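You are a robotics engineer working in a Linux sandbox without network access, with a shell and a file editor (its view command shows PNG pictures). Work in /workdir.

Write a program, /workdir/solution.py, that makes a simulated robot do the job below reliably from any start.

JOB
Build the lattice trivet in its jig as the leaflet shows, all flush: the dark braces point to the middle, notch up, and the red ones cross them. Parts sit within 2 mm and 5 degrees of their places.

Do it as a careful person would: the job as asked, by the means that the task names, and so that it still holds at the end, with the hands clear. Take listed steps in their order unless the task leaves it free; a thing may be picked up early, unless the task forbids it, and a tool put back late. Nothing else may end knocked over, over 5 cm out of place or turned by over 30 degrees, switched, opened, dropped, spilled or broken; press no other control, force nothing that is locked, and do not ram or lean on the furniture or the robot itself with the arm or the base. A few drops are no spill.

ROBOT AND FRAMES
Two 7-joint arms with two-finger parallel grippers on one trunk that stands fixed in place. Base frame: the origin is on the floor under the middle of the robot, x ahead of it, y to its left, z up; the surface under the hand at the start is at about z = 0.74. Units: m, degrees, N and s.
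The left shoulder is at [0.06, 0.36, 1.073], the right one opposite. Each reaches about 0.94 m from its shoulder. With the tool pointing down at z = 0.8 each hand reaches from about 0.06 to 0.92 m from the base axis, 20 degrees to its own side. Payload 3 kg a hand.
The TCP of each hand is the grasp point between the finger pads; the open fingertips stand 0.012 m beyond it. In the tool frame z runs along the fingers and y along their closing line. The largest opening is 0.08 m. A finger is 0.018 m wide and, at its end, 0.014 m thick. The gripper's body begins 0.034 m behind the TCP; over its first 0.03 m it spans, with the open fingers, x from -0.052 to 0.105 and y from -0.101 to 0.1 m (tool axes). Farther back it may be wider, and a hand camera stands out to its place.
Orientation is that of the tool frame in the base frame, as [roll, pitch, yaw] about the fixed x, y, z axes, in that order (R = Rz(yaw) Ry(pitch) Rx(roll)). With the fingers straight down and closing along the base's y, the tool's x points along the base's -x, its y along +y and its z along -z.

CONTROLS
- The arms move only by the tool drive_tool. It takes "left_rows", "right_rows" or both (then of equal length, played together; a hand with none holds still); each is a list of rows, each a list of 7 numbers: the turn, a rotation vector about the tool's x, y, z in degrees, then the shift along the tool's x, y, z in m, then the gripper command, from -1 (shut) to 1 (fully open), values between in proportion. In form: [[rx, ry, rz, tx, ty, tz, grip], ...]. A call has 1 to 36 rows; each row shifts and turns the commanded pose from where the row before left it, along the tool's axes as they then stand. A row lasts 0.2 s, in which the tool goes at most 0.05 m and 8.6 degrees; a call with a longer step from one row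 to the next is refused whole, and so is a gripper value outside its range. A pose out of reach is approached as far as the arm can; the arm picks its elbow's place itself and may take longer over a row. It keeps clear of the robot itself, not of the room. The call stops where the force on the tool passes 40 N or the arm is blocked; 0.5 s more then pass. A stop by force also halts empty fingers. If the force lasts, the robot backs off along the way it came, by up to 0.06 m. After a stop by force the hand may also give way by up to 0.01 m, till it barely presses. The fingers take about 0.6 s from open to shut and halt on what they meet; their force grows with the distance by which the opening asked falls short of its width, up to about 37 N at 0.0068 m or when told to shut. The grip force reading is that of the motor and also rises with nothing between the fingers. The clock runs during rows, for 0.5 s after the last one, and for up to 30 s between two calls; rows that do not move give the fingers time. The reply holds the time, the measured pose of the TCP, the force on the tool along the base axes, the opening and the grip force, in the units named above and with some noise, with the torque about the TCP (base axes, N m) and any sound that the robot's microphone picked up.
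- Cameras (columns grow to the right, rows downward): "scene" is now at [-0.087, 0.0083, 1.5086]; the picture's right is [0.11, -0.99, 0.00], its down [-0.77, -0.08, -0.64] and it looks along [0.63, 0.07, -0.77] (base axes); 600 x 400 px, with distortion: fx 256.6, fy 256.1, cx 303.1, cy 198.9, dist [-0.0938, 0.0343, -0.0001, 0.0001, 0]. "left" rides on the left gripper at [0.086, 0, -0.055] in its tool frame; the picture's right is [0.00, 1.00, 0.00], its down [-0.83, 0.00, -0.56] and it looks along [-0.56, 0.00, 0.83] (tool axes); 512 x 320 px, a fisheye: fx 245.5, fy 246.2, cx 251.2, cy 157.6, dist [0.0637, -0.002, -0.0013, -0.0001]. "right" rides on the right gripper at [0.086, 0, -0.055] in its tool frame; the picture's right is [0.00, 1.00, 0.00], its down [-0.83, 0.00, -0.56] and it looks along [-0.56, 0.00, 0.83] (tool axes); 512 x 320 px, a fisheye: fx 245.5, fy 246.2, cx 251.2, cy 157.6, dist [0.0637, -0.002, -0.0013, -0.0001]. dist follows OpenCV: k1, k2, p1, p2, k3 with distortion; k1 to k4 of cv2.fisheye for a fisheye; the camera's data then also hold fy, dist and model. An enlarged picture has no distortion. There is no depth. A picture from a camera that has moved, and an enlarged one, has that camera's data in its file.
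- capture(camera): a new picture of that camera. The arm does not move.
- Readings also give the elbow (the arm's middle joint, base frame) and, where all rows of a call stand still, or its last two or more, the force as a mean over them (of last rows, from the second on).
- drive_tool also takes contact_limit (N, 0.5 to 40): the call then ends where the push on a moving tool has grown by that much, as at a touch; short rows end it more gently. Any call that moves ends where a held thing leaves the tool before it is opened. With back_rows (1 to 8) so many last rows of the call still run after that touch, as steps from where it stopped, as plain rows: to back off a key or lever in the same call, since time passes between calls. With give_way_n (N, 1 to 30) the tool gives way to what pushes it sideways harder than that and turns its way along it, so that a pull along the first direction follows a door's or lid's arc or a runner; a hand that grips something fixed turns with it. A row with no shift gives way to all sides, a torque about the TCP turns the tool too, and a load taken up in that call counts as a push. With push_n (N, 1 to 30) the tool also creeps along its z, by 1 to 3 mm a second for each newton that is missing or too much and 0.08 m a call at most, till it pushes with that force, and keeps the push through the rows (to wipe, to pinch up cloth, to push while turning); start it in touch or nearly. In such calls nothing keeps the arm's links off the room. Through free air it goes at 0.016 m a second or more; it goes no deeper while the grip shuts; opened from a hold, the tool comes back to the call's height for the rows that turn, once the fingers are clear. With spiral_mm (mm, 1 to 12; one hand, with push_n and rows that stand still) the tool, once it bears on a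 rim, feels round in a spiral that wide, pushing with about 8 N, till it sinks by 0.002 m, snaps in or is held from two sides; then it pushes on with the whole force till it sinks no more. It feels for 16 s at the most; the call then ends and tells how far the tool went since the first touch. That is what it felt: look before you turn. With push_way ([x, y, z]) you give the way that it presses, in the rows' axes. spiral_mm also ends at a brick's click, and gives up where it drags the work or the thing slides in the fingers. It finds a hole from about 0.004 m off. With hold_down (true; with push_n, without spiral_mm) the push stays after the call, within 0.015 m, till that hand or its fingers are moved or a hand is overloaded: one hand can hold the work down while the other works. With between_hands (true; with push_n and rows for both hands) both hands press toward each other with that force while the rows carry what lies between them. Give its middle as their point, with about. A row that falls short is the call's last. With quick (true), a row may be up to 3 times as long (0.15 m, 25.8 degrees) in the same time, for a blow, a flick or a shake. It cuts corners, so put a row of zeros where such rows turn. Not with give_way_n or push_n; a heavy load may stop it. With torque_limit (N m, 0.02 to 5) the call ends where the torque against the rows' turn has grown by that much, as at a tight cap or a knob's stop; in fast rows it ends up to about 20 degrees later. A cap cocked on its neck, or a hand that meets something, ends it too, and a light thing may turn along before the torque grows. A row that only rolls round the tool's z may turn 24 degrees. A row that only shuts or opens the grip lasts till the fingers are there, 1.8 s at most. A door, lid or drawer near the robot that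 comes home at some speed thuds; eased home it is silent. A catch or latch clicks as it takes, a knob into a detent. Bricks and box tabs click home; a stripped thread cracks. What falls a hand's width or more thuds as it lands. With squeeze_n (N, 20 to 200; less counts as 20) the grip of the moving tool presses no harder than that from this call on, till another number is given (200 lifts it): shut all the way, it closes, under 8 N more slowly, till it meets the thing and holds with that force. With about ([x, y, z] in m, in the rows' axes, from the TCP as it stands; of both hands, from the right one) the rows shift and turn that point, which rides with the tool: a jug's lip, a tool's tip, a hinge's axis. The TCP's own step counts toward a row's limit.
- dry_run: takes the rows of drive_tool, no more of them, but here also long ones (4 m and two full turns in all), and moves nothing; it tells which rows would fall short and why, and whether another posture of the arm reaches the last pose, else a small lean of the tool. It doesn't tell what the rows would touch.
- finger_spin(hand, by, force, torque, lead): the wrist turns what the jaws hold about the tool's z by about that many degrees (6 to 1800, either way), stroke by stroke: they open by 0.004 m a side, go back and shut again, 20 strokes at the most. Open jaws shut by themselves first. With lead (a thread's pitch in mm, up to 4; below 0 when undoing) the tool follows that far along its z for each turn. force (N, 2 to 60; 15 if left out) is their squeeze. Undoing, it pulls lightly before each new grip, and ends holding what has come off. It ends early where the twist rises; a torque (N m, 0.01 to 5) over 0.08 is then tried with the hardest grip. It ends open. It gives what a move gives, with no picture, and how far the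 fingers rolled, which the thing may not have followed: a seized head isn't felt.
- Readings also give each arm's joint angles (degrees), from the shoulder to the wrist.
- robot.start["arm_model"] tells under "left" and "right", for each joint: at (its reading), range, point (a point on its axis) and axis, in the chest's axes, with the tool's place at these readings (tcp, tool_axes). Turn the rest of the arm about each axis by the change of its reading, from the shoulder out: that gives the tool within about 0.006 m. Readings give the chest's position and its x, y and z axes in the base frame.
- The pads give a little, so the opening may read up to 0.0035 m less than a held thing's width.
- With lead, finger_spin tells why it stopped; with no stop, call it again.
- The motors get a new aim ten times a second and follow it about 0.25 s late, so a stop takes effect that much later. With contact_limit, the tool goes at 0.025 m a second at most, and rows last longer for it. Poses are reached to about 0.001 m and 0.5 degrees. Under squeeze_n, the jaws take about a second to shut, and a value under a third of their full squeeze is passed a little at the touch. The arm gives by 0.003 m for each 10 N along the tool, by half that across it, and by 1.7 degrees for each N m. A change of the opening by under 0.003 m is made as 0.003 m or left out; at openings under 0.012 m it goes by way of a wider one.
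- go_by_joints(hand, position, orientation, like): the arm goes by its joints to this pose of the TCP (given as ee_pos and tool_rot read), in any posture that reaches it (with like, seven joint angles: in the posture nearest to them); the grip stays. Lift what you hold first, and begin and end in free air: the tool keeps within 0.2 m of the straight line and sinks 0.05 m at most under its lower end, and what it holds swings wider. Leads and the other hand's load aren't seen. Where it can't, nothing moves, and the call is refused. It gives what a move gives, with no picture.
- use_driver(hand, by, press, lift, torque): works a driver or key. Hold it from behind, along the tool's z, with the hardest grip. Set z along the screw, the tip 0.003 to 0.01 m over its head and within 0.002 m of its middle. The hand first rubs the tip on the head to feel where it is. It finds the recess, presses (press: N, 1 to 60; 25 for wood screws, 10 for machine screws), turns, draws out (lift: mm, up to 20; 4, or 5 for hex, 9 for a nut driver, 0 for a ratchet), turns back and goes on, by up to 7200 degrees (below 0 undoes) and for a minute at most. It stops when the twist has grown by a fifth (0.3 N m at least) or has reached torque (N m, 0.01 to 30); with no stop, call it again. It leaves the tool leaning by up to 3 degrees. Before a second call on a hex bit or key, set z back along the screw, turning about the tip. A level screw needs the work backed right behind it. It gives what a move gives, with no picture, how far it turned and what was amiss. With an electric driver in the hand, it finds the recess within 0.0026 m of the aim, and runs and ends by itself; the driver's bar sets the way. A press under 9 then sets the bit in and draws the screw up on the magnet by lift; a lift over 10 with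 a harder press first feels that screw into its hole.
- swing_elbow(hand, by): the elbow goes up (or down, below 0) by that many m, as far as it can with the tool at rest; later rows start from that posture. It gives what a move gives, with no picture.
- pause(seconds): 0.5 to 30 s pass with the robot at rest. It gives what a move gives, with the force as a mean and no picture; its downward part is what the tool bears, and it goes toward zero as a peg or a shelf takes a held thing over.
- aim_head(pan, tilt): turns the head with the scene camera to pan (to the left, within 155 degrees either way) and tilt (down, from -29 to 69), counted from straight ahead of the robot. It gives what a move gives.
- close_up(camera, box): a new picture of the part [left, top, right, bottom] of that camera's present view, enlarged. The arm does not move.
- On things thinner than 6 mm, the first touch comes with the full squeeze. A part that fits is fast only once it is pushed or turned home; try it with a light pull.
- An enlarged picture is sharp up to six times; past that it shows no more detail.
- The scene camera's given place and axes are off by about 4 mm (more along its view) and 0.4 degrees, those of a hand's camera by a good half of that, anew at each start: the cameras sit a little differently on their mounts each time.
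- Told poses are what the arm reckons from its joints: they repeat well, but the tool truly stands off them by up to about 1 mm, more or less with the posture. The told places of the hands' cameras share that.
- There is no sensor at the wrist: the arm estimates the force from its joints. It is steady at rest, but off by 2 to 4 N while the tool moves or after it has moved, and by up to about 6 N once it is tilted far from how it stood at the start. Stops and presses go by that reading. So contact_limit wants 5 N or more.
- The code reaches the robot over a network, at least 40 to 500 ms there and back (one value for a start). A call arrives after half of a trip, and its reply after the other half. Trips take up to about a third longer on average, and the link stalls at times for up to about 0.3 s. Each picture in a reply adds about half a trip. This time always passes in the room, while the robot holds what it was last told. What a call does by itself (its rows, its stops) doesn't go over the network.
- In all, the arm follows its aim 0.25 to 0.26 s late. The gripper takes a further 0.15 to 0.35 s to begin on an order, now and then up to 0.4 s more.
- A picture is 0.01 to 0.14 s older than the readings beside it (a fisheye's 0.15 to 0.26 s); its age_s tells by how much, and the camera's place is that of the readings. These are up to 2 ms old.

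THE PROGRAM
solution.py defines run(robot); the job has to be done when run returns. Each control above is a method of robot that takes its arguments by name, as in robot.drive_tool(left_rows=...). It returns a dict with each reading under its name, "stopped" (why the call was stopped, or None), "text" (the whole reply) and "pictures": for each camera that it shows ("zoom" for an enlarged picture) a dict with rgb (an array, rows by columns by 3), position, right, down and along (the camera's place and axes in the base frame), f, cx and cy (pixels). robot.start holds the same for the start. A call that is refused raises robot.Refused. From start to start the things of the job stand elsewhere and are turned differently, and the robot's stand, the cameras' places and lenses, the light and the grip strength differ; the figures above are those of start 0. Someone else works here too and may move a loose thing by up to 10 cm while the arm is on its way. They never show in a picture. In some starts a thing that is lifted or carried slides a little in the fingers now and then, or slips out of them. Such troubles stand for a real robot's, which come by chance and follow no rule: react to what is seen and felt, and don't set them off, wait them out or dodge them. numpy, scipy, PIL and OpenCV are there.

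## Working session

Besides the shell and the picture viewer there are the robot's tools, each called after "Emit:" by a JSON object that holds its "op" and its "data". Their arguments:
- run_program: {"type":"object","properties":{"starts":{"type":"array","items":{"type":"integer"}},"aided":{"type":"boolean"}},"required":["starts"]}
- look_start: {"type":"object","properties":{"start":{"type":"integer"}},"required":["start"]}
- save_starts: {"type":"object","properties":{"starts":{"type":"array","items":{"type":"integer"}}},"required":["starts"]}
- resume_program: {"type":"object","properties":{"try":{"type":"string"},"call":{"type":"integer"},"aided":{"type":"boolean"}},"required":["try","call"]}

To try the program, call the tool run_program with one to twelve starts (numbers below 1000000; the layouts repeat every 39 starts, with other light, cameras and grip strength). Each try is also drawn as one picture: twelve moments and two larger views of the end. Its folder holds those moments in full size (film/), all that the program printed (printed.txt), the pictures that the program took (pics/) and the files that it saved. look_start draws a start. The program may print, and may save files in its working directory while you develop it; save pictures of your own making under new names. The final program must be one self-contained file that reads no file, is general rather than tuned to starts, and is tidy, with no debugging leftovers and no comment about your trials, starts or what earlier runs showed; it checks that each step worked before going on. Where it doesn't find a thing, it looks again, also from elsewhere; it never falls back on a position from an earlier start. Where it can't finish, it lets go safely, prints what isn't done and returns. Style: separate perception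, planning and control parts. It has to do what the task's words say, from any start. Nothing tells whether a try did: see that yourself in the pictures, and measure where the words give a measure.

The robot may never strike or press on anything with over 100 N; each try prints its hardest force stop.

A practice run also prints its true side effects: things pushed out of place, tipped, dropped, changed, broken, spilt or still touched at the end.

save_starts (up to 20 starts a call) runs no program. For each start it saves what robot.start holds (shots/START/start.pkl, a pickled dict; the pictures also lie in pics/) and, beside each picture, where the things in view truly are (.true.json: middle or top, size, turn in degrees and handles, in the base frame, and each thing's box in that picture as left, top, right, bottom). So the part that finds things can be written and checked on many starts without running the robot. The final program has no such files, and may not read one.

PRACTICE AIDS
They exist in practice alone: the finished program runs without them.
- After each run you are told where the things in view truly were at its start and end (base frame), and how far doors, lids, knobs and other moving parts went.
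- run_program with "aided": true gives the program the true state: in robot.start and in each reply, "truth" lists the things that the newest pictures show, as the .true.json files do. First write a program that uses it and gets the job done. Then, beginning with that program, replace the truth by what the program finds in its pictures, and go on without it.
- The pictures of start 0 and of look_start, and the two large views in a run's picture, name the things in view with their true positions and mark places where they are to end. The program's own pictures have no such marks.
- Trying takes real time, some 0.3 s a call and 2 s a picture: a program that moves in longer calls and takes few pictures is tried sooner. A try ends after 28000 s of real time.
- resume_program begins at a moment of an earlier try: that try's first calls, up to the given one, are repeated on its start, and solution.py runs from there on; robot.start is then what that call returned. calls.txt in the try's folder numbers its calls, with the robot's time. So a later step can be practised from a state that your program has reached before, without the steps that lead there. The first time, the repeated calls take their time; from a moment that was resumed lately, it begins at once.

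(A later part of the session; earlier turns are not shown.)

```bash
cd /workdir; cat src/d_planning.py
```

```text
# ------------------------------------------------------------------------------------------------
# Planning
# ------------------------------------------------------------------------------------------------

# A place is where a part belongs, in the jig's frame. Lowered into it, the part first meets something
# when it is entry above its seat.
Place = namedtuple("Place", "name kind stance pose entry")


def leaflet_steps():
    """The sixteen places, in the order of the leaflet."""
    def place(name, kind, stance, x, y, yaw, entry=HEIGHT):
        return Place(name, kind, stance, shift(x * MM, y * MM) @ turn(yaw=yaw) @ resting(kind, stance), entry * MM)

    corners = list(enumerate(grid((PITCH, -PITCH), (PITCH, -PITCH)), 1))
    return ([place(f"lower bar {n}", BAR, NOTCH_UP, x, 0, 90, RAIL_HEIGHT) for n, x in enumerate(-LINES, 1)]
            + [place(f"upper bar {n}", BAR, NOTCH_DOWN, 0, y, 0) for n, y in enumerate(LINES[[1, 2, 0, 3]], 1)]
            + [place(f"dark brace {n}", DARK, NOTCH_UP, x, y, 45 * np.sign(x * y)) for n, (x, y) in corners]
            + [place(f"red brace {n}", RED, NOTCH_DOWN, x, y, -45 * np.sign(x * y)) for n, (x, y) in corners])


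class Scene:
    """What is known of the table and the things on it."""

    def __init__(self, jig):
        self.jig = jig
        self.lattice = Frame(np.eye(4), jig)
        self.leaflet = self.wall = self.middle = self.half_size = None
        self.loose, self.built = [], {}

    @property
    def table(self):
        return self.jig.pose @ shift(z=-BASE_HEIGHT * MM)

    def bodies(self, without=None):
        fixed = [body for body in (self.jig, self.leaflet) if body]
        return fixed + [part for part in [*self.built.values(), *self.loose] if part is not without]

    def clearance(self, poses, points, without=None):
        """How near the points (x, y, z, radius), moved by any of the poses, come to anything; 0.02 m at most."""
        moved = apply(np.reshape(poses, (-1, 4, 4)), points[:, :3]).reshape(-1, 3)
        radii = np.resize(points[:, 3], len(moved))
        least = min(0.02, (moved[:, 2] - radii).min() - self.table[2, 3])
        for body in self.bodies(without) + [self.wall]:
            local = apply(inv(body.pose), moved)
            near = ((local > body.solid.low - 0.025) & (local < body.solid.high + 0.025)).all(1)
            least = (body.solid.distance(local[near]) - radii[near]).min(initial=least)
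        return least


SIDES = {"right": -1, "left": 1}
ARM_LENGTH, HAND_LENGTH, WRIST_OFFSET, WRIST_RANGE = 0.7194, 0.207, 0.088, (-209, 119)
CARRY_HEIGHT = (BASE_HEIGHT + HEIGHT + 20) * MM
GRIP_DEPTH, RELEASE_PLAY = 8.5 * MM, 6 * MM


def shoulder(side):
    return np.array([0.06, 0.36 * SIDES[side], 1.073])


def wrist_state(side, poses):
    """For tool poses, the wrist's distance from the shoulder and the angle of its last joint."""
    tool_x, tool_z = poses[..., :3, 0], poses[..., :3, 2]
    flange = poses[..., :3, 3] - HAND_LENGTH * tool_z - shoulder(side)
    outward = flange - (flange * tool_z).sum(-1, keepdims=True) * tool_z
    outward /= norm(outward, axis=-1, keepdims=True)
    roll = np.degrees(np.arctan2((np.cross(outward, tool_x) * tool_z).sum(-1), -(outward * tool_x).sum(-1)))
    return norm(flange - WRIST_OFFSET * outward, axis=-1), (SIDES[side] * roll + 225) % 360 - 225


def strain(side, poses):
    """A cost for tool poses near the arm's limits; infinite beyond them."""
    stretch, roll = wrist_state(side, poses)
    spare_length = np.minimum(ARM_LENGTH - stretch, stretch - 0.24)
    spare_roll = np.minimum(roll - WRIST_RANGE[0], WRIST_RANGE[1] - roll)
    cost = 4 * np.maximum(1 - spare_length / 0.025, 0) ** 2 + 3 * np.maximum(1 - spare_roll / 20, 0) ** 2
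    return np.where((spare_length > 0.002) & (spare_roll > 3), cost, np.inf)


def hand_points(opening):
    """Points (x, y, z, radius) that cover the hand, in the tool frame."""
    y = opening / MM / 2
    half = np.vstack([
        grid(span(9, 4.5), y + np.array([0, 7, 14]), (FINGERTIP, 6, 0, -7), 0),
        grid(span(10, 10), y + 20, -18, 1), grid(span(10, 10), y + 26, -27, 1),
        grid(span(18, 9), np.linspace(0, 94, 12), -40, 6), grid(span(14, 7), 97, (-44, -52, -65, -80, -95), 7),
        grid((-22, 22), np.linspace(0, 94, 10), (-55, -70), 7), grid((-28, 28), np.linspace(0, 90, 8), -95, 8),
        grid((-49, -40), (0, 13), (-40, -52, -64, -76), 6), grid((78, 88, 95), (0, 11), (-47, -58), 6),
        grid(102, (0, 11), (-58, -70), 6), grid(span(60, 30), (0, 30, 60), -125, 20)])
    return np.vstack([half, half * [1, -1, 1, 1]]) * MM


def load_points(kind, hold):
    """Points (x, y, z, radius) that cover a part in the hand."""
    spine = apply(hold, grid(span(kind.length / 2 - 4 * MM, 8 * MM), 0, (-5 * MM, 5 * MM)))
    return np.c_[spine, np.full(len(spine), 6 * MM)]


def sweep(side, start, goal):
    """Tool poses a row apart from start to goal, in an arc about the shoulder that the wrist can follow."""
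    ends, centre = [], shift(*shoulder(side))
    for pose in (start, goal):
        x, y, z = pose[:3, 3] - shoulder(side)
        bearing = np.degrees(np.arctan2(y, x))
        roll, pitch, yaw = Rotation.from_matrix(pose[:3, :3]).as_euler("xyz", degrees=True)
        expected = bearing + 180 + SIDES[side] * wrist_state(side, pose)[1]
        ends.append(np.r_[np.hypot(x, y), z, bearing, roll % 360, pitch, yaw + 360 * round((expected - yaw) / 360)])
    change = ends[1] - ends[0]
    length = norm([*change[:2], np.radians(change[2]) * max(ends[0][0], ends[1][0])])
    count = int(1.6 * max(length / 0.048, np.abs(change[3:]).sum() / 8.4)) + 1
    shares = (1 - np.cos(np.linspace(0, np.pi, count + 1)[1:])) / 2
    return np.array([centre @ turn(yaw=bearing) @ shift(radius, 0, z) @ turn(roll, pitch, yaw - bearing)
                     for radius, z, bearing, roll, pitch, yaw in ends[0] + shares[:, None] * change])


def route(scene, side, start, goal, points, without=None):
    """Tool poses from start to goal that keep the points clear, or None; it turns well before the leaflet."""
    def drawn_back(pose, limit):
        return shift(min(limit - pose[0, 3], 0)) @ pose

    front = scene.leaflet.pose[0, 3]
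    ways = [[]] + [[drawn_back(start, front - gap), drawn_back(goal, front - gap)] for gap in (0.12, 0.2, 0.3)]
    for way in ways:
        stops = [start] + way + [goal]
        path = np.concatenate([sweep(side, a, b) for a, b in zip(stops, stops[1:])])
        needed = min(0.015, scene.clearance([start, goal], points, without) - MM)
        if np.isfinite(strain(side, path)).all() and scene.clearance(path, points, without) > needed:
            return path
    return None


def grip_pose(top, yaw, offset, lean, depth):
    """The tool over a spot: its camera toward yaw, its fingertips offset that way and depth below top."""
    tip = shift(offset, 0, top - depth + 9 * MM * abs(np.sin(np.radians(lean))))
    return turn(yaw=yaw) @ tip @ turn(pitch=lean) @ turn(roll=180) @ shift(z=-FINGERTIP * MM)


def lifted(pose, height):
    return shift(z=height) @ pose


def aloft(scene, tool, points):
    """The tool pose, raised till all the points pass well over the lattice."""
    lowest = (apply(tool, points[:, :3])[:, 2] - points[:, 3]).min()
    return lifted(tool, max(scene.table[2, 3] + CARRY_HEIGHT - lowest, 0))


def crowding(clearance):
    return 3 * max(1 - clearance / 0.006, 0) ** 2 if clearance > 0.0005 else np.inf


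def cheapest(options, finish, most=400):
    """The cheapest option after finish, which is slow, has completed it and added to its cost."""
    best = None
    for option in sorted((option for option in options if np.isfinite(option.cost)), key=lambda each: each.cost)[:most]:
        if best and option.cost >= best.cost - 0.2:
            break
        option = finish(option)
        if np.isfinite(option.cost) and (not best or option.cost < best.cost):
            best = option
    return best


# A carry takes a part with the tool at pick, in the frame of the part's spot, and the fingers opening wide.
# The part then lies at hold in the tool frame and is brought to the pose goal.
Carry = namedtuple("Carry", "cost side part pick opening hold goal")


def loaded_points(kind, hold):
    return np.vstack([hand_points(held_width(kind, hold)), load_points(kind, hold)])


def held_width(kind, hold):
    return kind.width if abs(hold[1, 1]) > 0.7 else HEIGHT * MM


def with_pick(scene, carry):
    """The carry with the opening that leaves most room on the way down, and the cost of that room."""
    part, tool = carry.part, carry.part.spot @ carry.pick
    way_down = [lifted(tool, height) for height in (0, 0.01, 0.025, CARRY_HEIGHT)]
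    skew = np.arccos(min(abs(carry.pick[1, 1]), 1))
    least = held_width(part.kind, carry.hold) / np.cos(skew) + 0.02 * np.tan(skew)
    cost, opening = min((crowding(scene.clearance(way_down, hand_points(least + play))), -least - play)
                        for play in (0.006, 0.01, 0.016))
    if skew > 0.1:
        cost += crowding(scene.clearance(lifted(tool, 0.02), load_points(part.kind, carry.hold), without=part))
    return carry._replace(cost=carry.cost + cost, opening=-opening)


def has_route(scene, side, kind, hold, start, goal, without=None):
    points = loaded_points(kind, hold)
    return route(scene, side, aloft(scene, start, points), aloft(scene, goal, points), points, without) is not None


def release_height(scene, kind, tool, without=None):
    """The cost and the height of the best moment to let go, for a tool pose that would seat its part."""
    points = hand_points(kind.width + RELEASE_PLAY)
    return min((crowding(scene.clearance(lifted(tool, height), points, without)) + 150 * height, height)
               for height in (0, 0.004, 0.008, 0.01, 0.012))


def seat_pose(scene, place, flip, roll):
    """A part's pose in its place, rolled a little about the line where it enters."""
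    pivot = place.pose @ turn(roll=-place.stance) @ shift(z=place.entry - HEIGHT * MM / 2)
    return scene.lattice.pose @ pivot @ turn(yaw=flip) @ turn(roll=roll) @ inv(pivot) @ place.pose


def entry_poses(seat, place, end):
    """Poses of a part from just over its place into it. A brace finds a corner with one end first."""
    if place.kind is BAR:
        return [lifted(seat, place.entry + 3 * MM)]
    toe = seat @ turn(roll=-place.stance) @ shift(end * place.kind.length / 2, 0, -HEIGHT * MM / 2)
    steps = ((-1.5, 3, 4), (-1.5, 0.3, 4), (-1.5, -2.3, 4), (0.9, -2.3, 4), (0.9, -2.3, 4), (0.9, -2.4, 2), (0.9, -2.5, 0),
             (0, -4.5, 0))
    return [lifted(toe @ shift(end * x * MM) @ turn(pitch=end * pitch) @ inv(toe) @ seat, place.entry + z * MM)
            for x, z, pitch in steps]


def plan_placing(scene, parts, place):
    """The best carry that takes one of the parts straight to its place, or None."""
    kind, options = place.kind, []
    offset = PITCH * MM if kind is BAR else 0.0
    rolls = (0, 3, -3, 6, -6) if place.entry < HEIGHT * MM else (0,)
    for end, lean in grid((0, 180), span(21, 7)):
        pick = grip_pose(HEIGHT * MM, end, offset, lean, GRIP_DEPTH)
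        hold = inv(pick) @ resting(kind, place.stance)
        for side, flip, roll in itertools.product(SIDES, (0, 180), rolls):
            goal = seat_pose(scene, place, flip, roll)
            cost = (lean / 10) ** 2 + abs(roll) / 3 + strain(side, goal @ inv(hold))
            options += [Carry(cost + strain(side, part.spot @ pick) + 0.5 * norm(part.pose[:3, 3] - shoulder(side)),
                              side, part, pick, None, hold, goal) for part in parts if np.isfinite(cost)]

    def finish(carry):
        part, tool = carry.part, carry.goal @ inv(carry.hold)
        carry = with_pick(scene, carry)
        cost = carry.cost + release_height(scene, kind, tool, part)[0]
        if np.isinf(cost) or not has_route(scene, carry.side, kind, carry.hold, part.spot @ carry.pick, tool, part):
            cost = np.inf
        return carry._replace(cost=cost)

    return cheapest(options, finish)


def free_spots(scene, kind, without=None):
    """Spots on the table where a part can stand well apart from everything."""
    steps = grid(span(scene.half_size[0], 0.05), span(scene.half_size[1], 0.05), 0, 0, 0, np.arange(0, 360, 30))
    spots = scene.middle @ twist(steps * [1 / MM, 1 / MM, 1, 1, 1, 1])
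    spines = apply(spots, grid(span(kind.length / 2, 0.02), 0, 0.01))
    free = (np.abs(apply(inv(scene.middle), spines)[..., :2]) < scene.half_size - 0.07).all((1, 2))
    free &= spines[..., 0].max(1) < scene.leaflet.pose[0, 3] - 0.05
    for body in scene.bodies(without):
        local = apply(inv(body.pose), spines)
        outside = np.maximum(np.maximum(body.solid.low - local, local - body.solid.high), 0)
        free &= norm(outside, axis=2).min(1) > 0.04
    return spots[free]


def with_spot(scene, carry, stance, start, spots, suits=lambda part: True):
    """The carry with a goal on one of the spots, near the tool pose start, where the part suits."""
    side, kind, hold = carry.side, carry.part.kind, carry.hold
    goals = spots @ resting(kind, stance)
    tools = goals @ inv(hold)
    costs = (strain(side, tools) + 2 * norm(tools[:, :3, 3] - start[:3, 3], axis=1)
             + 8 * np.maximum(norm(tools[:, :2, 3] - shoulder(side)[:2], axis=1) - 0.55, 0)
             + 8 * np.maximum(0.38 - tools[:, 0, 3], 0))
    points = hand_points(held_width(kind, hold) + 2 * RELEASE_PLAY)
    for index in np.argsort(costs)[:np.isfinite(costs).sum()]:
        if (suits(Part(kind, goals[index])) and scene.clearance(tools[index], points, carry.part) > 0.001
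                and has_route(scene, side, kind, hold, start, tools[index], carry.part)):
            return carry._replace(cost=carry.cost + costs[index], goal=goals[index])
    return carry._replace(cost=np.inf)


def any_grips(part, leans):
    """Carries, still without a goal, that take a part anywhere along it; a skew grip turns it as it shuts."""
    kind, top, carries = part.kind, standing_height(part.kind, part.stance), []
    offsets = span(0.093, 0.031) if kind is BAR else span(0.024, 0.024)
    for end, offset, lean in grid((0, 180), offsets, leans):
        square = grip_pose(top, end, offset, lean, min(top - 2 * MM, 12 * MM))
        hold = inv(square) @ resting(kind, part.stance)
        point = turn(yaw=end) @ shift(offset)
        for skew, side in itertools.product(span(45, 15), SIDES):
            pick = point @ turn(yaw=skew) @ inv(point) @ square
            cost = (lean / 25) ** 2 + (skew / 20) ** 2 + (offset / kind.length * 2) ** 2
            carries.append(Carry(cost + strain(side, part.spot @ pick), side, part, pick, None, hold, None))
    return carries


def plan_fetching(scene, parts, place):
    """The best carry that brings one of the parts to a spot from which it can be placed, or None."""
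    def finish(carry):
        def placeable(moved):
            sides = {side for side in SIDES if norm(moved.pose[:2, 3] - shoulder(side)[:2]) < 0.7}
            return bool(sides & placers) and plan_placing(scene, [moved], place) is not None

        carry = with_pick(scene, carry)
        if np.isinf(carry.cost):
            return carry
        spots = free_spots(scene, place.kind, carry.part)
        return with_spot(scene, carry, place.stance, carry.part.spot @ carry.pick, spots, placeable)

    placers = set(SIDES)
    return cheapest([carry for part in parts for carry in any_grips(part, (-44, -36, -24, -12, 0, 12, 22))], finish)


Press = namedtuple("Press", "cost side tool")


def plan_pressing(scene, spot, side):
    """The best way to put shut fingertips on a spot, with the given hand if it can."""
    options = []
    for each, (yaw, lean) in itertools.product(SIDES, grid(np.arange(0, 360, 15), span(24, 8))):
        tool = spot @ grip_pose(0, yaw, -9 * MM * np.sign(lean), lean, 0)
        stretch, roll = wrist_state(each, tool)
        options.append(Press((lean / 8) ** 2 + 3 * (each != side) + strain(each, tool) + abs(roll + 45) / 300, each, tool))
    points = hand_points(0)
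    points = points[points[:, 2] < -0.015]
    return cheapest(options, lambda press: press._replace(cost=press.cost + crowding(scene.clearance(press.tool, points))))
```

```bash
cd /workdir; cat src/e_control.py src/f_builder.py
```

```text
# ------------------------------------------------------------------------------------------------
# Control: one arm, and the head
# ------------------------------------------------------------------------------------------------

TOUCH = 7


class Setback(Exception):
    """A step did not go as planned; the table has to be looked at again."""


class Arm:
    """Moves one hand through poses and takes pictures with its camera."""

    FIELD_OF_VIEW = 37

    def __init__(self, robot, side):
        self.robot, self.side = robot, side
        self.reply, self.grip = robot.start, 1.0
        self.aim = shift(*robot.start[f"{side}_ee_pos"])
        self.aim[:3, :3] = Rotation.from_matrix(np.transpose(robot.start["arm_model"][side]["tool_axes"])).as_matrix()
        picture = robot.start["pictures"][side]
        self.told_mount = inv(self.aim) @ camera_pose(picture)
        self.mount = Frame(self.told_mount)
        angle = np.radians(self.FIELD_OF_VIEW)
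        radius = picture["f"] * angle * (1 + picture["dist"][0] * angle ** 2)
        self.box = [round(picture[middle] + sign * radius) for sign in (-1, 1) for middle in ("cx", "cy")]
        self.box = np.clip(self.box, 0, picture["rgb"].shape[1::-1] * 2).tolist()
        self.rest = shift(0.28, 0.66 * SIDES[side], 1.0) @ turn(180, 0, 180 + 30 * SIDES[side])

    @property
    def pose(self):
        return shift(*self.reply[f"{self.side}_ee_pos"]) @ turn(*self.reply[f"{self.side}_tool_rot"])

    @property
    def opening(self):
        return self.reply[f"{self.side}_grip_width"]

    def drive(self, poses, **options):
        """Drives through the poses, a row each; says whether it got to the end without a stop."""
        for first in range(0, len(poses), 36):
            chain = [self.aim, *poses[first:first + 36]]
            steps = [untwist(inv(a) @ b) for a, b in zip(chain, chain[1:])]
            rows = [[*step[3:].tolist(), *(step[:3] * MM).tolist(), self.grip] for step in steps]
            self.reply = self.robot.drive_tool(**{f"{self.side}_rows": rows}, **options)
            if self.reply["stopped"] or "stopped" in self.reply["text"]:
                self.aim = self.pose
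                nearest = min(chain, key=lambda pose: norm(untwist(inv(pose) @ self.aim)))
                self.catch_up(nearest)
                return False
            self.aim = chain[-1]
        return True

    def catch_up(self, aim):
        """Takes the tool's place as its aim; its turn too, unless that is as near to aim as the arm gets."""
        pose = self.pose
        if norm(untwist(inv(aim) @ pose)[3:]) < 1:
            pose[:3, :3] = aim[:3, :3]
        self.aim = pose

    def follow(self, path):
        """Moves along a path through free air."""
        if not self.drive([*path, path[-1]]):
            raise Setback(f"the {self.side} hand was stopped on its way")
        miss = untwist(inv(self.pose) @ path[-1])
        if norm(miss[:3]) > 2 or norm(miss[3:]) > 1:
            self.catch_up(self.aim)
            self.drive(sweep(self.side, self.aim, path[-1]))

    def move(self, goal):
        self.follow(sweep(self.side, self.aim, goal))

    def land(self, goal):
        """Brings the tool exactly to a nearby goal. The arm rounds off small steps, so each try is a hop."""
        for _ in range(6):
            miss = untwist(inv(self.pose) @ goal)
            off = np.abs(miss) > (0.25, 0.25, 1, 0.4, 0.2, 0.12)
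            if not off.any():
                return
            aim = self.aim @ twist(miss * off)
            run_up = lifted(aim @ twist(-np.sign(miss) * off * (2.5, 2.5, 0, 1.2, 1.2, 1.2)), 0.005)
            if not self.drive([*sweep(self.side, self.aim, run_up), aim, aim]):
                raise Setback(f"the {self.side} hand met something")

    def lower(self, depth, force=TOUCH):
        """Goes straight down; says whether it met something before it was that much deeper."""
        count = int(depth / 0.003) + 1
        return not self.drive([lifted(self.aim, -depth * (k + 1) / count) for k in range(count)], contact_limit=force)

    def wiggle(self, reach, swing, force):
        """Presses down while it weaves reach mm to all sides and swing degrees about the upright."""
        beats = np.sin(np.outer(np.arange(1, 36), 2 * np.pi / np.array([7, 5, np.inf, np.inf, np.inf, 35 / 6])))
        steps = beats * (reach, reach, 0, 0, 0, swing) * np.minimum(np.arange(1, 36) / 10 + 0.4, 1)[:, None]
        self.drive(self.aim @ twist(steps), push_n=force, push_way=(-self.aim[2, :3]).tolist())
        self.catch_up(self.aim)

    def set_opening(self, opening):
        self.grip = float(np.clip(opening / 0.04 - 1, -1, 1))
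        self.drive([self.aim])

    def look(self):
        """A view, and the frame of the tool in it; that frame's own pose is the error of the readings."""
        picture = self.robot.close_up(camera=self.side, box=self.box)["pictures"]["zoom"]
        tool = Frame(np.eye(4), Frame(self.pose))
        fingers = Frame(np.eye(4), tool, fingers_solid(self.opening))
        return View(picture, Frame(self.mount.local, tool), [fingers]), tool


class Head:
    """Takes a sharp picture of all that the arms can reach."""

    REACHED = grid((0.26, 1.1), (-0.72, 0.8), 0.74)

    def __init__(self, robot):
        self.robot = robot

    def look(self, pan=0):
        self.robot.aim_head(pan=pan, tilt=48)
        whole = self.robot.capture(camera="scene")["pictures"]["scene"]
        pixels = View(whole, Frame(camera_pose(whole))).project(self.REACHED)
        size = np.array(whole["rgb"].shape[1::-1])
        low, high = np.maximum(pixels.min(0), 0), np.minimum(pixels.max(0), size)
        tile = (high - low) / (3, 2)
        boxes = [np.clip([low + index * tile - 3, low + (index + 1) * tile + 3], 0, size)
                 for index in grid(range(3), range(2))]
        picture = stitch([self.robot.close_up(camera="scene", box=box.round().astype(int).ravel().tolist())
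                          ["pictures"]["zoom"] for box in boxes])
        return View(picture, Frame(camera_pose(picture)))


# ------------------------------------------------------------------------------------------------
# Control: the job
# ------------------------------------------------------------------------------------------------

ARM_DOUBT = (0.7, 0.7, 0.7, 0.15, 0.15, 0.15)


class Builder:
    def __init__(self, robot):
        self.arms = {side: Arm(robot, side) for side in SIDES}
        self.head = Head(robot)
        self.scene = None

    def park(self, but=None):
        for arm in self.arms.values():
            if arm is not but and norm(arm.aim[:3, 3] - arm.rest[:3, 3]) > 0.01:
                if self.scene and self.scene.leaflet:
                    self.travel(arm, arm.rest)
                else:
                    arm.move(arm.rest)

    def travel(self, arm, goal, load=None, without=None):
        points = hand_points(max(arm.opening, 0.04 * (arm.grip + 1)))
        points = points if load is None else np.vstack([points, load])
        path = route(self.scene, arm.side, arm.aim, goal, points, without)
        if path is None:
            raise Setback(f"the {arm.side} hand has no free way")
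        arm.follow(path)

    def prepare(self):
        self.park()
        view = self.head.look()
        jig = find_jig(view, 0.74)
        scene = self.scene = Scene(jig)
        self.find_surroundings(view)
        right, left = (self.calibrate(arm) for arm in self.arms.values())
        jig.local = right @ twist(untwist(inv(right) @ left) / 2)
        self.find_loose_parts(view)

    def find_surroundings(self, view):
        scene = self.scene
        far, left, near, right = (find_table_edge(view, scene.table, yaw) for yaw in (0, 90, 180, 270))
        scene.wall = Frame(scene.table @ shift(far), solid=WALL)
        scene.middle = scene.table @ shift((far - near) / 2, (left - right) / 2)
        scene.half_size = np.array([far + near, left + right]) / 2 - 0.02
        scene.leaflet = find_leaflet(view, scene.table, scene.jig)

    def find_loose_parts(self, view):
        scene = self.scene
        known = [scene.jig] + scene.built
        search(view, scene.jig, known, view.camera, grid(span(16, 2), span(16, 2), 0, 0, 0, 0), blur=3)
        fit([view], [scene.jig], known, {view.camera: (6, 6, 8, 0.4, 0.4, 0.4)}, reaches=(8, 5, 3))
        self.find_surroundings(view)
        scene.loose = find_parts(view, scene.middle, scene.half_size, known + [scene.leaflet])

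    def calibrate(self, arm):
        """Finds where the camera sits on the hand, from three sides and a touch; returns the jig's pose."""
        jig, inward, views, tools = Frame(self.scene.jig.pose, solid=JIG), -SIDES[arm.side], [], []
        self.park(but=arm)
        for x, y, z, yaw in ((-0.03, -0.07, 0.17, 90), (-0.12, -0.03, 0.17, 0), (-0.07, -0.05, 0.08, 40)):
            self.travel(arm, self.scene.jig.pose @ shift(x, y * inward, z) @ turn(180, 0, 180 + yaw * inward))
            view, tool = arm.look()
            views.append(view)
            tools.append(tool)
        search(views[0], jig, [jig], jig, grid(span(18, 2), span(18, 2), span(9, 3), 0, 0, 0), blur=3)
        fit(views[:1], [jig], [jig], {jig: level(5, 2, height=5)}, reaches=(8, 5))
        mounts = tuple(view.camera for view in views)
        doubts = {mounts: (2, 2, 5, 0.3, 0.3, 0.3), **{tool: (0.3, 0.3, 0.3, 0.06, 0.06, 0.06) for tool in tools}}
        fit(views, [jig], [jig], {jig: level(5, 1, height=5), **doubts}, reaches=(12, 8, 4))
        arm.set_opening(0)
        floor = lifted(arm.aim, jig.pose[2, 3] + FINGERTIP * MM - arm.aim[2, 3])
        arm.move(lifted(floor, 0.015))
        if not arm.lower(0.03):
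            raise Setback("the jig's floor is not where it was seen")
        sink = shift(z=arm.pose[2, 3] - floor[2, 3])
        arm.move(lifted(floor, CARRY_HEIGHT))
        for frame in (jig, *mounts):
            frame.local = inv(frame.pose @ inv(frame.local)) @ sink @ frame.pose
        fit(views, [jig], [jig], {jig: level(3, 1), **doubts}, reaches=(5, 3, 2))
        arm.mount.local = mounts[0].local
        return jig.pose

    def pick_up(self, carry):
        """Looks at the part from above, grips and lifts it."""
        arm, scene, part = self.arms[carry.side], self.scene, carry.part
        self.park(but=arm)
        arm.grip = carry.opening / 0.04 - 1
        self.travel(arm, lifted(part.spot @ carry.pick, CARRY_HEIGHT))
        view, _ = arm.look()
        seen, share = settle(view, part.kind, part.spot, scene.bodies(without=part), 6)
        if share < 0.55 or seen.stance != part.stance:
            raise Setback(f"a {part.kind.name} is not where it was")
        part.local = seen.pose
        pick = part.spot @ carry.pick
        arm.land(lifted(pick, 0.014))
        if arm.lower(arm.pose[2, 3] - pick[2, 3]):
            arm.move(lifted(pick, CARRY_HEIGHT))
            raise Setback(f"the fingers met something beside a {part.kind.name}")
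        arm.set_opening(0)
        hold = inv(arm.pose) @ part.pose
        arm.move(lifted(pick, CARRY_HEIGHT))
        scene.loose.remove(part)
        if abs(arm.opening - carry.width) > 0.004:
            raise Setback(f"a {part.kind.name} is not in the fingers")
        return arm, hold

    def sight(self, arm, kind, hold, wide):
        """The held part's pose in the tool, and the shift that turns true poses into readings."""
        scene = self.scene
        view, tool = arm.look()
        held = Part(kind, hold, tool)
        bodies = scene.bodies() + [held]
        if wide:
            search(view, held, bodies, held, grid(span(8, 1), 0, span(3, 1), 0, span(4, 1), 0))
        near = [part for part in scene.built if view.shows(view.project(apply(part.pose, part.spine))).any()]
        scene.lattice.local = np.eye(4)
        for part in scene.built:
            part.local = part.place.pose
        doubts = {tool: ARM_DOUBT, held: (1.5, 0.3, 1, 0.5, 1, 0.3)}
        if len(scene.built) >= 4:
            doubts[scene.lattice] = level(0.4, 0.15)
        doubts.update({part: level(0.25, 0.1) for part in near})
        fit([view], [held, scene.jig] + near, bodies, doubts, reaches=(8, 5, 3, 2) if wide else (5, 3, 2))
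        return held.local, tool.parent.pose @ inv(tool.pose), support(view, held, bodies)

    def insert(self, arm, carry, hold, place):
        scene = self.scene
        seat = inv(scene.lattice.pose) @ carry.goal
        up = carry.goal[:3, 2] * np.sign(carry.goal[2, 2])

        def above(height, offset=np.eye(4)):
            return offset @ shift(*up * height) @ scene.lattice.pose @ seat @ inv(hold)

        self.travel(arm, above(CARRY_HEIGHT - BASE_HEIGHT * MM), load_points(place.kind, hold))
        hold, offset, share = self.sight(arm, place.kind, hold, wide=True)
        for attempt in range(3):
            arm.land(above(place.entry + 3 * MM, offset))
            hold, offset, share = self.sight(arm, place.kind, hold, wide=False)
            arm.land(above(place.entry + 3 * MM, offset))
            home = above(place.short, offset)
            LOG("  LANDED", untwist(inv(home) @ arm.pose))
            arm.lower(arm.pose[2, 3] - home[2, 3] + (0 if place.short else 3 * MM))
            LOG("  LOWERED", untwist(inv(home) @ arm.pose))
            hold, offset, share = self.sight(arm, place.kind, hold, wide=False)
            for reach in (1, 1.6, 0):
                ends = apply(arm.pose @ hold, grid((-place.kind.length / 2, place.kind.length / 2), 0, 0))[:, 2] - (above(place.short, offset) @ hold)[2, 3]
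                LOG("  ENDS", ends * 1e3)
                if ends.max() < 1.5 * MM or not reach:
                    break
                arm.wiggle(reach, reach * 0.7, 7)
                hold, offset, share = self.sight(arm, place.kind, hold, wide=False)
            if ends.min() < place.entry - place.short - 3 * MM:
                break
            arm.move(above(place.entry + 8 * MM, offset))
            hold, offset, share = self.sight(arm, place.kind, hold, wide=True)
        if not place.short:
            arm.lower(0.008, 15)
            LOG("  PUSHED", untwist(inv(home) @ arm.pose))
        arm.set_opening(carry.width + 0.006)
        arm.move(lifted(arm.aim, CARRY_HEIGHT))
        part = Part(place.kind, place.pose, scene.lattice)
        part.place = place
        scene.built.append(part)
        self.check(arm, part)
        if place.short:
            arm.set_opening(0)
            arm.move(above(0.016, offset))
            arm.lower(0.02, 15)
            LOG("  PRESSED", arm.pose[2, 3] * 1e3 - FINGERTIP - scene.jig.pose[2, 3] * 1e3)
            arm.move(lifted(arm.aim, CARRY_HEIGHT))
            arm.set_opening(0.03)
            self.check(arm, part)

    def check(self, arm, part):
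        scene = self.scene
        view, tool = arm.look()
        doubts = {tool: ARM_DOUBT, **{each: level(0.2, 0.1) for each in scene.built}, part: (1, 1, 1, 2, 1, 1)}
        fit([view], [scene.jig] + scene.built, scene.bodies(), doubts)

    def build(self):
        self.prepare()
        for place in leaflet_steps():
            parts = [part for part in self.scene.loose if part.kind is place.kind and part.stance == place.stance]
            carry = plan_placing(self.scene, parts, place)
            if carry is None:
                print("no plan for", place.name)
                continue
            arm, hold = self.pick_up(carry)
            self.insert(arm, carry, hold, place)
        self.park()


def run(robot):
    Builder(robot).build()
```

```bash
cd /workdir; cat src/c_finding.py dev/hooks.py dev/tail.py dev/make.py
```

```text
# ------------------------------------------------------------------------------------------------
# Perception: finding things on the table
# ------------------------------------------------------------------------------------------------

class Overhead:
    """A picture redrawn from above, as if all that it shows lay at one height."""

    def __init__(self, view, origin, half_size, cell):
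        self.view, self.origin, self.cell = view, origin, cell
        self.points = grid(span(half_size[0], cell), span(half_size[1], cell), 0)
        self.shape = len(span(half_size[0], cell)), len(span(half_size[1], cell))
        self.pixels = view.project(apply(origin, self.points))
        self.known = view.shows(self.pixels).reshape(self.shape)
        tones = lookup(view.tones(0.7), self.pixels).reshape(*self.shape, 3)
        self.tones = tones - self._table_tone(tones)

    def _table_tone(self, tones):
        """The tone of the bare table at each cell; light and lens tint it unevenly."""
        grey = self.known & (norm(tones[..., 1:], axis=2) < 0.6)
        table = np.median(tones[grey], axis=0) if grey.any() else np.zeros(3)
        for tolerance in (0.3, 0.2):
            bare = (self.known & (norm(tones - table, axis=2) < tolerance)).astype(np.float32)[..., None]
            sums = cv2.blur(np.dstack([tones * bare, bare]), (round(0.15 / self.cell),) * 2)
            table = (sums[..., :3] + 0.02 * table) / (sums[..., 3:] + 0.02)
        return table

    def hide(self, bodies):
        """Leaves out the cells that show one of these bodies."""
        cover = np.zeros(self.view.rgb.shape[:2], np.uint8)
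        for body in bodies:
            for corners in body.solid.corners:
                outline = cv2.convexHull(self.view.project(apply(body.pose, corners)).round().astype(np.int32))
                cv2.fillConvexPoly(cover, outline, 1)
        self.known &= lookup(cv2.dilate(cover, np.ones((3, 3))), self.pixels).reshape(self.shape) == 0

    def likeness(self, material):
        """From 0 to 1, how much each cell has the colour of a material."""
        light, hue = self.tones[..., 0], self.tones[..., 1:]
        if material == "paper":
            alike = np.clip(light / 0.3, 0, 1) * np.exp(-(norm(hue, axis=2) / 0.35) ** 2)
        else:
            own = TONES[material]
            amount = hue @ own[1:] / (own[1:] @ own[1:])
            stray = norm(hue - amount[..., None] * own[1:], axis=2)
            alike = np.clip(2 * amount - 0.3, 0, 1) * np.exp(-(stray / (0.15 + 0.3 * norm(hue, axis=2))) ** 2)
            alike *= np.clip(2.5 - 3 * np.abs(light - own[0] - SIDE_SHADE / 3), 0, 1)
        return (alike * self.known).astype(np.float32)

    def match(self, patches, yaws):
        """The best score and yaw at each cell for a pattern of (material, weight, middle, size) patches."""
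        layers = {material: self.likeness(material) for material in {patch[0] for patch in patches}}
        steps = span(max(norm(np.abs(middle) + np.divide(size, 2)) for _, _, middle, size in patches), self.cell)
        offsets = grid(steps, steps, 0)
        best, best_yaw = np.full(self.shape, -np.inf), np.zeros(self.shape)
        for yaw in yaws:
            local, kernels = apply(turn(yaw=-yaw), offsets)[:, :2], dict.fromkeys(layers, 0)
            for material, weight, middle, size in patches:
                inside = np.clip((np.divide(size, 2) - np.abs(local - middle)) / self.cell + 0.5, 0, 1).prod(1)
                kernels[material] += weight * inside.reshape(len(steps), -1) / inside.sum()
            score = sum(cv2.filter2D(layers[material], -1, kernel, borderType=cv2.BORDER_CONSTANT)
                        for material, kernel in kernels.items())
            best_yaw[score > best] = yaw
            best = np.maximum(best, score)
        return best.ravel(), best_yaw.ravel()

    def pose_at(self, index, yaw):
        return self.origin @ shift(*self.points[index]) @ turn(yaw=yaw)


def stitch(pictures):
    """One picture out of enlarged tiles that a camera took without moving."""
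    focal = np.mean([picture["f"] for picture in pictures])
    corners = np.vstack([(np.array([(0, 0), picture["rgb"].shape[1::-1]]) - [picture["cx"], picture["cy"]])
                         * focal / picture["f"] for picture in pictures])
    centre, size = -corners.min(0), np.ptp(corners, axis=0).astype(int)
    total = np.zeros((size[1], size[0], 4), np.float32)
    for picture in pictures:
        rows, columns = picture["rgb"].shape[:2]
        feather = np.outer(np.bartlett(rows), np.bartlett(columns))[..., None] ** 2
        zoom = focal / picture["f"]
        warp = np.c_[np.eye(2) * zoom, centre - zoom * np.array([picture["cx"], picture["cy"]])]
        total += cv2.warpAffine(np.dstack([picture["rgb"] * feather, feather]), warp, tuple(size))
    rgb = np.where(total[..., 3:] > 0, total[..., :3] / np.maximum(total[..., 3:], 1e-20), 90)
    return dict(pictures[0], rgb=rgb, f=focal, cx=centre[0], cy=centre[1])


def level(across, yaw, height=0.0, tilt=0.0):
    """The doubt about a thing that stands on a level surface."""
    return across, across, height, tilt, tilt, yaw


def find_jig(view, table_height):
    overhead = Overhead(view, shift(0.65, 0, table_height + BASE_HEIGHT * MM), (0.35, 0.5), 4 * MM)
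    patches = [("blue", 0.5, (0, 0), (0.24, 0.2))] + [("rail", 0.25, (0, y), (0.24, 0.024)) for y in (-0.116, 0.116)]
    score, yaw = overhead.match(patches, span(90, 3))
    jig = Frame(overhead.pose_at(score.argmax(), yaw[score.argmax()]), solid=JIG)
    search(view, jig, [jig], jig, grid(span(8, 2), span(8, 2), 0, 0, 0, span(3, 1)), blur=3)
    fit([view], [jig], [jig], {jig: level(5, 2, height=3)}, reaches=(8, 5, 3))
    return jig if score.max() > 0.5 and support(view, jig, [jig]) > 0.4 else None


def find_table_edge(view, table, yaw):
    """How far from its origin, in that direction, the wooden band round the table lies."""
    overhead = Overhead(view, table @ turn(yaw=yaw) @ shift(0.5), (0.3, 0.45), 3 * MM)
    warmth = overhead.tones[..., 1:] @ TONES["rail"][1:] * overhead.known
    ridge = np.median(warmth - ndimage.median_filter(warmth, (13, 1)), axis=1)
    return 0.5 + span(0.3, overhead.cell)[(ridge > 0.6 * ridge.max()).argmax()]


def find_leaflet(view, table, jig):
    """The leaflet, found by its lower edge behind the jig."""
    overhead = Overhead(view, table @ shift(0.17), (0.13, 0.45), 3 * MM)
    patches = [("paper", 1, (0.012, 0), (0.024, 0.42)), ("paper", -1, (-0.008, 0), (0.016, 0.42))]
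    patches += [("paper", -0.25, (0.012, y), (0.024, 0.02)) for y in (-0.225, 0.225)]
    score, yaw = overhead.match(patches, span(20, 2))
    leaflet = Frame(overhead.pose_at(score.argmax(), yaw[score.argmax()]), solid=LEAFLET)
    search(view, leaflet, [jig, leaflet], leaflet, grid(span(8, 1), span(16, 1), 0, 0, 0, span(2, 0.5)))
    fit([view], [leaflet], [jig, leaflet], {leaflet: level(4, 1)})
    return leaflet if score.max() > 0.4 else None


class Part(Frame):
    """A bar or a brace."""

    def __init__(self, kind, local, parent=None):
        super().__init__(local, parent, kind.solid)
        self.kind = kind
        self.spine = grid(span(kind.length / 2 - 2 * MM, 4 * MM), 0, 0)

    @property
    def stance(self):
        """How far it is rolled about its length: NOTCH_UP, NOTCH_DOWN or, on a side, 90 or 270."""
        return round(np.degrees(np.arctan2(self.pose[2, 1], self.pose[2, 2])) / 90) % 4 * 90

    @property
    def spot(self):
        """The level frame under its middle, on what it rests on."""
        return self.pose @ inv(resting(self.kind, self.stance))


def standing_height(kind, stance):
    return kind.width if stance % 180 else HEIGHT * MM


def resting(kind, stance):
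    """The pose of a part above the spot that it rests on."""
    return shift(z=standing_height(kind, stance) / 2) @ turn(roll=stance)


def settle(view, kind, spot, others, slack):
    """The part, in the stance that suits the picture best, within slack mm of a spot; and its support."""
    tries = []
    swing = np.degrees(slack * MM / kind.length)
    steps = grid(span(slack, slack / 6), span(slack, slack / 8), 0, 0, 0, span(swing, swing / 4))
    blur = max(1.5, round(slack * MM / 12 * view.focal / norm(spot[:3, 3] - view.camera.pose[:3, 3])))
    for stance in (NOTCH_UP, NOTCH_DOWN, 90, 270):
        foot = Frame(spot)
        part = Part(kind, resting(kind, stance), foot)
        search(view, part, others + [part], foot, steps, blur)
        fit([view], [part], others + [part], {foot: level(2, 2, height=0.5)}, reaches=(2 * blur, 2))
        share, detail = Outline(view, part, others + [part]).agreement()
        tries.append((share + detail / 25 + 0.12 * (stance in kind.stances), Part(kind, part.pose), share))
    max(tries, key=lambda attempt: attempt[0])[1].tries = [t[0] for t in tries]
    return max(tries, key=lambda attempt: attempt[0])[1:]


def streaks(overhead, kind):
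    """Spots, the best first, where a streak of a part's colour and length lies."""
    colour, length = kind.colour, kind.length
    patches = [(colour, 1, (0, 0), (length, 0.008))]
    patches += [(colour, -0.2, (0, side * 0.017), (length, 0.006)) for side in (1, -1)]
    patches += [(colour, -0.1, (side * (length / 2 + 0.014), 0), (0.012, 0.008)) for side in (1, -1)]
    score, yaw = overhead.match(patches, np.arange(-90, 90, 0.45 / length))
    while score.max() > 0.25:
        best = score.argmax()
        yield overhead.pose_at(best, yaw[best])
        near = apply(turn(yaw=-yaw[best]), overhead.points - overhead.points[best])
        score[(np.abs(near[:, 0]) < 0.85 * length) & (np.abs(near[:, 1]) < 0.014)] = 0


def find_parts(view, middle, half_size, known):
    """The parts that lie on the table round its point middle, apart from the known bodies."""
    rise = shift(z=12 * MM)
    overhead = Overhead(view, middle @ rise, half_size, 2 * MM)
    overhead.hide(known + view.blockers)
    found = []
    for kind in (RED, BAR, DARK):
        for spot in itertools.islice(streaks(overhead, kind), 16):
            part, share = settle(view, kind, spot @ inv(rise), known + found, 10)
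            inside = (np.abs(apply(inv(middle) @ part.pose, part.spine)[:, :2]) < half_size).all()
            if share > 0.55 and inside and not any(overlap(part, other) for other in found):
                part.support = share
                found.append(part)
        overhead.hide(found)
    return found


def overlap(part, other):
    return (other.solid.distance(apply(inv(other.pose) @ part.pose, part.spine)) < 0).sum() > 2
def _cal(r, self, arm):
    views, targets, bodies, doubts = _state["fit"]
    LOG("CAL", arm.side, "mount", untwist(inv(arm.told_mount) @ arm.mount.local), "jig", untwist(r), [round(support(v, targets[0], bodies), 2) for v in views])
_wrap(Builder, "calibrate", _cal)
def _parts(r, self, view):
    s = self.scene
    LOG("SURVEY leaflet", untwist(inv(s.table) @ s.leaflet.pose)[[0, 1, 5]], s.half_size, [(p.kind.name[0], p.stance, (p.pose[:2, 3] * 1e3).round().tolist(), round(heading(p.pose))) for p in s.loose])
    _save("survey", view, s.loose + [s.jig, s.leaflet] + s.built, s.bodies(), 1)
_wrap(Builder, "find_loose_parts", _parts)
def _plan(c, scene, parts, place):
    LOG("PLAN", place.name, None if c is None else (c.side, round(c.cost, 2), c.part.pose[:2, 3] * 1e3, "pick", Rotation.from_matrix((c.part.spot @ c.pick)[:3, :3]).as_euler("xyz", degrees=True), "put", Rotation.from_matrix((c.goal @ inv(c.hold))[:3, :3]).as_euler("xyz", degrees=True), c.opening))
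    _state["carry"], _state["place"] = c, place
    if c: _state["seat"] = inv(scene.lattice.pose) @ c.goal
_wrap(None, "plan_placing", _plan)
def _settle(r, view, kind, spot, others, slack):
    if view.blockers:
        LOG("  SETTLE", untwist(inv(spot) @ r[0].spot), r[0].stance, round(r[1], 2), np.array(r[0].tries)); _save("settle", view, [r[0]], others + [r[0]])
_wrap(None, "settle", _settle)
def _sight(r, self, arm, kind, hold, wide):
    views, targets, bodies, doubts = _state["fit"]; held = targets[0]; c = _state["carry"]
    goal = self.scene.lattice.pose @ _state["seat"]
    LOG("  SIGHT h", untwist(inv(c.hold) @ r[0]), "arm", untwist(held.parent.local)[[0, 1, 2, 5]], "part-goal", untwist(inv(goal) @ held.pose), "sup", round(r[2], 2), round(support(views[0], self.scene.jig, bodies), 2), "lat", untwist(self.scene.lattice.local)[[0, 1, 5]])
    _save("sight", views[0], targets, bodies)
_wrap(Builder, "sight", _sight)
def _check(r, self, arm, part):
    views, targets, bodies, doubts = _state["fit"]
    LOG("  CHECK", untwist(inv(_state["place"].pose) @ part.local), round(support(views[0], part, bodies), 2)); _save("check", views[0], targets, bodies)
_wrap(Builder, "check", _check)


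# ===== dev harness =====
import pickle, time, traceback, zlib
_log = open("dev.txt", "w")
np.set_printoptions(precision=2, suppress=True, linewidth=220)
def LOG(*a):
    print(*a, file=_log, flush=True)
class Recorder:
    def __init__(self, robot):
        self._robot, self.start, self.Refused, self.n = robot, robot.start, robot.Refused, 0
        self._f = open("rec.pkl", "wb"); pickle.dump(robot.start, self._f)
    def __getattr__(self, name):
        def call(**kw):
            try:
                r = getattr(self._robot, name)(**kw)
            except self.Refused as e:
                LOG("   REFUSED", name, e); raise
            self.n += 1
            pickle.dump((name, kw, r), self._f); self._f.flush()
            if name == "drive_tool":
                for h in ("left", "right"):
                    if h + "_rows" in kw:
                        t = [l for l in r["text"].split("\n") if ":" not in l[:24] and "joints allow" not in l]
                        LOG(f"      #{self.n} t={r['clock']} {h[0]} n={len(kw[h+'_rows'])}", np.array(r[h + "_ee_pos"]) * 1e3, r[h + "_tool_rot"], "F", r[h + "_wrist_force"], "w", r[h + "_grip_width"], " ".join(t)[:90] or r["stopped"] or "")
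            else:
                LOG(f"      #{self.n} {name}", r["text"][:200] if name == "dry_run" else "")
            return r
        return call
def _wrap(owner, name, after):
    old = getattr(owner, name) if isinstance(owner, type) else globals()[name]
    def new(*a, **k):
        r = old(*a, **k); after(r, *a, **k); return r
    setattr(owner, name, new) if isinstance(owner, type) else globals().__setitem__(name, new)
def _overlay(view, targets, bodies, scale=2):
    im = np.clip((view.rgb - BLACK_LEVEL) * 1.2, 0, 255).astype(np.uint8); im = cv2.resize(im, None, fx=scale, fy=scale, interpolation=cv2.INTER_CUBIC)
    for t in targets:
        o = Outline(view, t, bodies)
        if not len(o.points): continue
        off, cl = o.measure(2.0)
        for p, a, c in zip(o.pixels(), off, cl):
            col = (0, 255, 0) if abs(a) < .7 and c > .3 else (255, 255, 0) if abs(a) < 1.5 and c > .3 else (255, 0, 255)
            q = ((p + .5) * scale - .5) * 16; cv2.circle(im, (int(q[0]), int(q[1])), 14, col, -1, cv2.LINE_AA, 4)
    return im
_state = {}
def _save(tag, view, targets, bodies, scale=2):
    cv2.imwrite(f"o{_state['robot'].n:04d}_{tag}.jpg", _overlay(view, targets, bodies, scale)[..., ::-1], [1, 88])
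def _after_fit(r, views, targets, bodies, doubts, **k): _state["fit"] = (views, targets, bodies, doubts)
_wrap(None, "fit", _after_fit)
exec(HOOKS)
_run = run
def run(robot):
    rec = _state["robot"] = Recorder(robot); t = time.time()
    try:
        _run(rec)
    except BaseException:
        LOG(traceback.format_exc()); print(traceback.format_exc()[-300:])
    LOG("real time", time.time() - t)
import glob,sys
src=''.join(open(f).read() for f in sorted(glob.glob('/workdir/src/[a-y]_*.py')))
if 'final' not in sys.argv:
    hooks=open('/workdir/dev/hooks.py').read()+''.join(open(f).read() for f in sys.argv[1:])
    src+=open('/workdir/dev/tail.py').read().replace('exec(HOOKS)',hooks)
open('/workdir/solution.py','w').write(src); compile(src,'solution.py','exec'); print(len(src.split('\n')),'lines')
```

```bash
cd /workdir; cat /tmp/t5.py; cat dev/lib.py dev/show.sh dev/replay.py dev/sub.py; ls runs | tail -5; ls; ls shots | head -50
```

```text
import sys; sys.path.insert(0,'/workdir/dev')
from lib import *
K={k.name:k for k in(BAR,DARK,RED)}
def scene_of(s):
    j,lf,E,P=pickle.load(open(f'/workdir/dev/layout{s}.pkl','rb'))
    d=shift(round((j[0,3]-.025)/.05)*.05+.025-j[0,3],round((j[1,3]-.035)/.05)*.05+.035-j[1,3],.752-j[2,3])
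    sc=Scene(Frame(d@j,solid=JIG)); sc.leaflet=Frame(d@lf,solid=LEAFLET); sc.wall=Frame(sc.table@shift(.356),solid=WALL)
    sc.middle=sc.table@shift((.356-.433)/2,0); sc.half_size=np.array([.395,.6])-.02
    sc.loose=[Part(K[n],d@p) for n,p in P]
    for p in sc.loose:
        if p.stance%180: p.local=p.spot@resting(p.kind,0)
    return sc
def eul(T): return Rotation.from_matrix(T[:3,:3]).as_euler('xyz',degrees=True).round().astype(int).tolist()
if __name__=='__main__':
  for s in [int(a) for a in sys.argv[1:]] or STARTS:
    sc=scene_of(s); out=[]; t=time.time(); notes=[]
    for pl in leaflet_steps():
        parts=[p for p in sc.loose if p.kind is pl.kind and p.stance==pl.stance]
        c=plan_placing(sc,parts,pl); tag=''
        if not c and parts:
            t0=time.time(); f=plan_fetching(sc,parts,pl)
            if f:
                notes.append(f'   {pl.name} {f.side} {f.cost:.1f} at {(f.part.pose[:2,3]*1e3).round()} pick {eul(f.pick)} {(f.pick[:2,3]*1e3).round()} to {(f.goal[:2,3]*1e3).round()} {time.time()-t0:.1f}s')
                f.part.local=f.goal; c=plan_placing(sc,[f.part],pl); tag='F'
        if c: sc.loose.remove(c.part); out.append(f'{tag}{c.side[0]}{c.cost:.1f}')
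        else: out.append('--')
        sc.built[pl.name]=Part(pl.kind,pl.pose,sc.lattice)
    print(s,' '.join(out),round(time.time()-t,1),[(p.kind.name,(p.pose[:2,3]*1e3).round().tolist(),round(heading(p.pose))) for p in sc.loose]); print('\n'.join(notes))
import glob,pickle,types,sys,time,json
import numpy as np,cv2
from PIL import Image
def source(): return ''.join(open(f).read() for f in sorted(glob.glob('/workdir/src/[a-y]_*.py')))
open('/tmp/S.py','w').write(source()); sys.path.insert(0,'/tmp')
import S
from S import *
np.set_printoptions(precision=3,suppress=True,linewidth=200)
def overlay(view,targets,bodies,scale=2,gain=1.3):
    im=np.clip((view.rgb-S.BLACK_LEVEL)*gain,0,255).astype(np.uint8); im=cv2.resize(im,None,fx=scale,fy=scale,interpolation=cv2.INTER_CUBIC)
    for t in targets:
        o=Outline(view,t,bodies)
        if not len(o.points): continue
        off,cl=o.measure(2.0)
        for p,a,c in zip(o.pixels(),off,cl):
            col=(0,255,0) if abs(a)<.7 and c>.3 else (255,255,0) if abs(a)<1.5 and c>.3 else (255,0,255)
            q=((p+.5)*scale-.5)*16; cv2.circle(im,(int(q[0]),int(q[1])),14,col,-1,cv2.LINE_AA,4)
    return im
def montage(ims,cols,out):
    h=max(i.shape[0] for i in ims);w=max(i.shape[1] for i in ims); W=np.zeros((h*((len(ims)+cols-1)//cols),w*cols,3),np.uint8)
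    for k,i in enumerate(ims):
        if i.ndim==2: i=np.dstack([i]*3)
        W[(k//cols)*h:(k//cols)*h+i.shape[0],(k%cols)*w:(k%cols)*w+i.shape[1]]=i
    Image.fromarray(W).save(out)
STARTS=[1,2,3,5,6,7,8,11,12,13,18,19]
def collected(s): return pickle.load(open(f'/workdir/runs/006_start{s}/log.pkl','rb'))['log']
d=${2:-$(ls -d /workdir/runs/*|tail -1)}; echo $d; sed -n '/^PLAN/,$p' $d/dev.txt | grep -v close_up | grep -E "${1:-.}" | sed 's/np.float64//g; s/array//g; s/  */ /g; s/\[ /[/g' | cut -c1-${W:-200}
"""usage: replay.py RUN_DIR [extra hook files]  -> /tmp/rp/dev.txt"""
import sys,os,pickle,glob,subprocess,shutil
def load(d):
    f=open(d+'/rec.pkl','rb'); start=pickle.load(f); R=[]
    while True:
        try: R.append(pickle.load(f))
        except EOFError: break
    return start,R
class Fake:
    class Refused(Exception): pass
    def __init__(s,d): s.start,s.R=load(d); s.i=0
    def __getattr__(s,name):
        def call(**kw):
            if s.i>=len(s.R): raise SystemExit('end of record')
            n,k,r=s.R[s.i]
            if n!=name: raise SystemExit(f'diverged at {s.i+1}: {n} vs {name}')
            s.i+=1; return r
        return call
if __name__=='__main__':
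    d=os.path.abspath(sys.argv[1])
    src=''.join(open(f).read() for f in sorted(glob.glob('/workdir/src/[a-y]_*.py')))
    src+=open('/workdir/dev/tail.py').read().replace('exec(HOOKS)',open('/workdir/dev/hooks.py').read()+''.join(open(f).read() for f in sys.argv[2:]))
    shutil.rmtree('/tmp/rp',ignore_errors=True); os.makedirs('/tmp/rp'); os.chdir('/tmp/rp'); open('sol.py','w').write(src)
    g={'__name__':'sol'}; exec(compile(src,'/tmp/rp/sol.py','exec'),g); g['run'](Fake(d))
def sub(f,a,b):
    f='/workdir/'+f; s=open(f).read(); assert a in s,(f,a); open(f,'w').write(s.replace(a,b,1))
def between(f,a,b,new):
    f='/workdir/'+f; s=open(f).read(); i=s.index(a); j=s.index(b,i) if b else len(s); open(f,'w').write(s[:i]+new+s[j:])
011_start18
012_start18
013_start18
014_start18
015_start18
dev
pics
runs
shots
solution.py
src
start0
0
1
10
11
12
13
14
15
16
17
18
19
2
3
4
5
6
7
8
9
```

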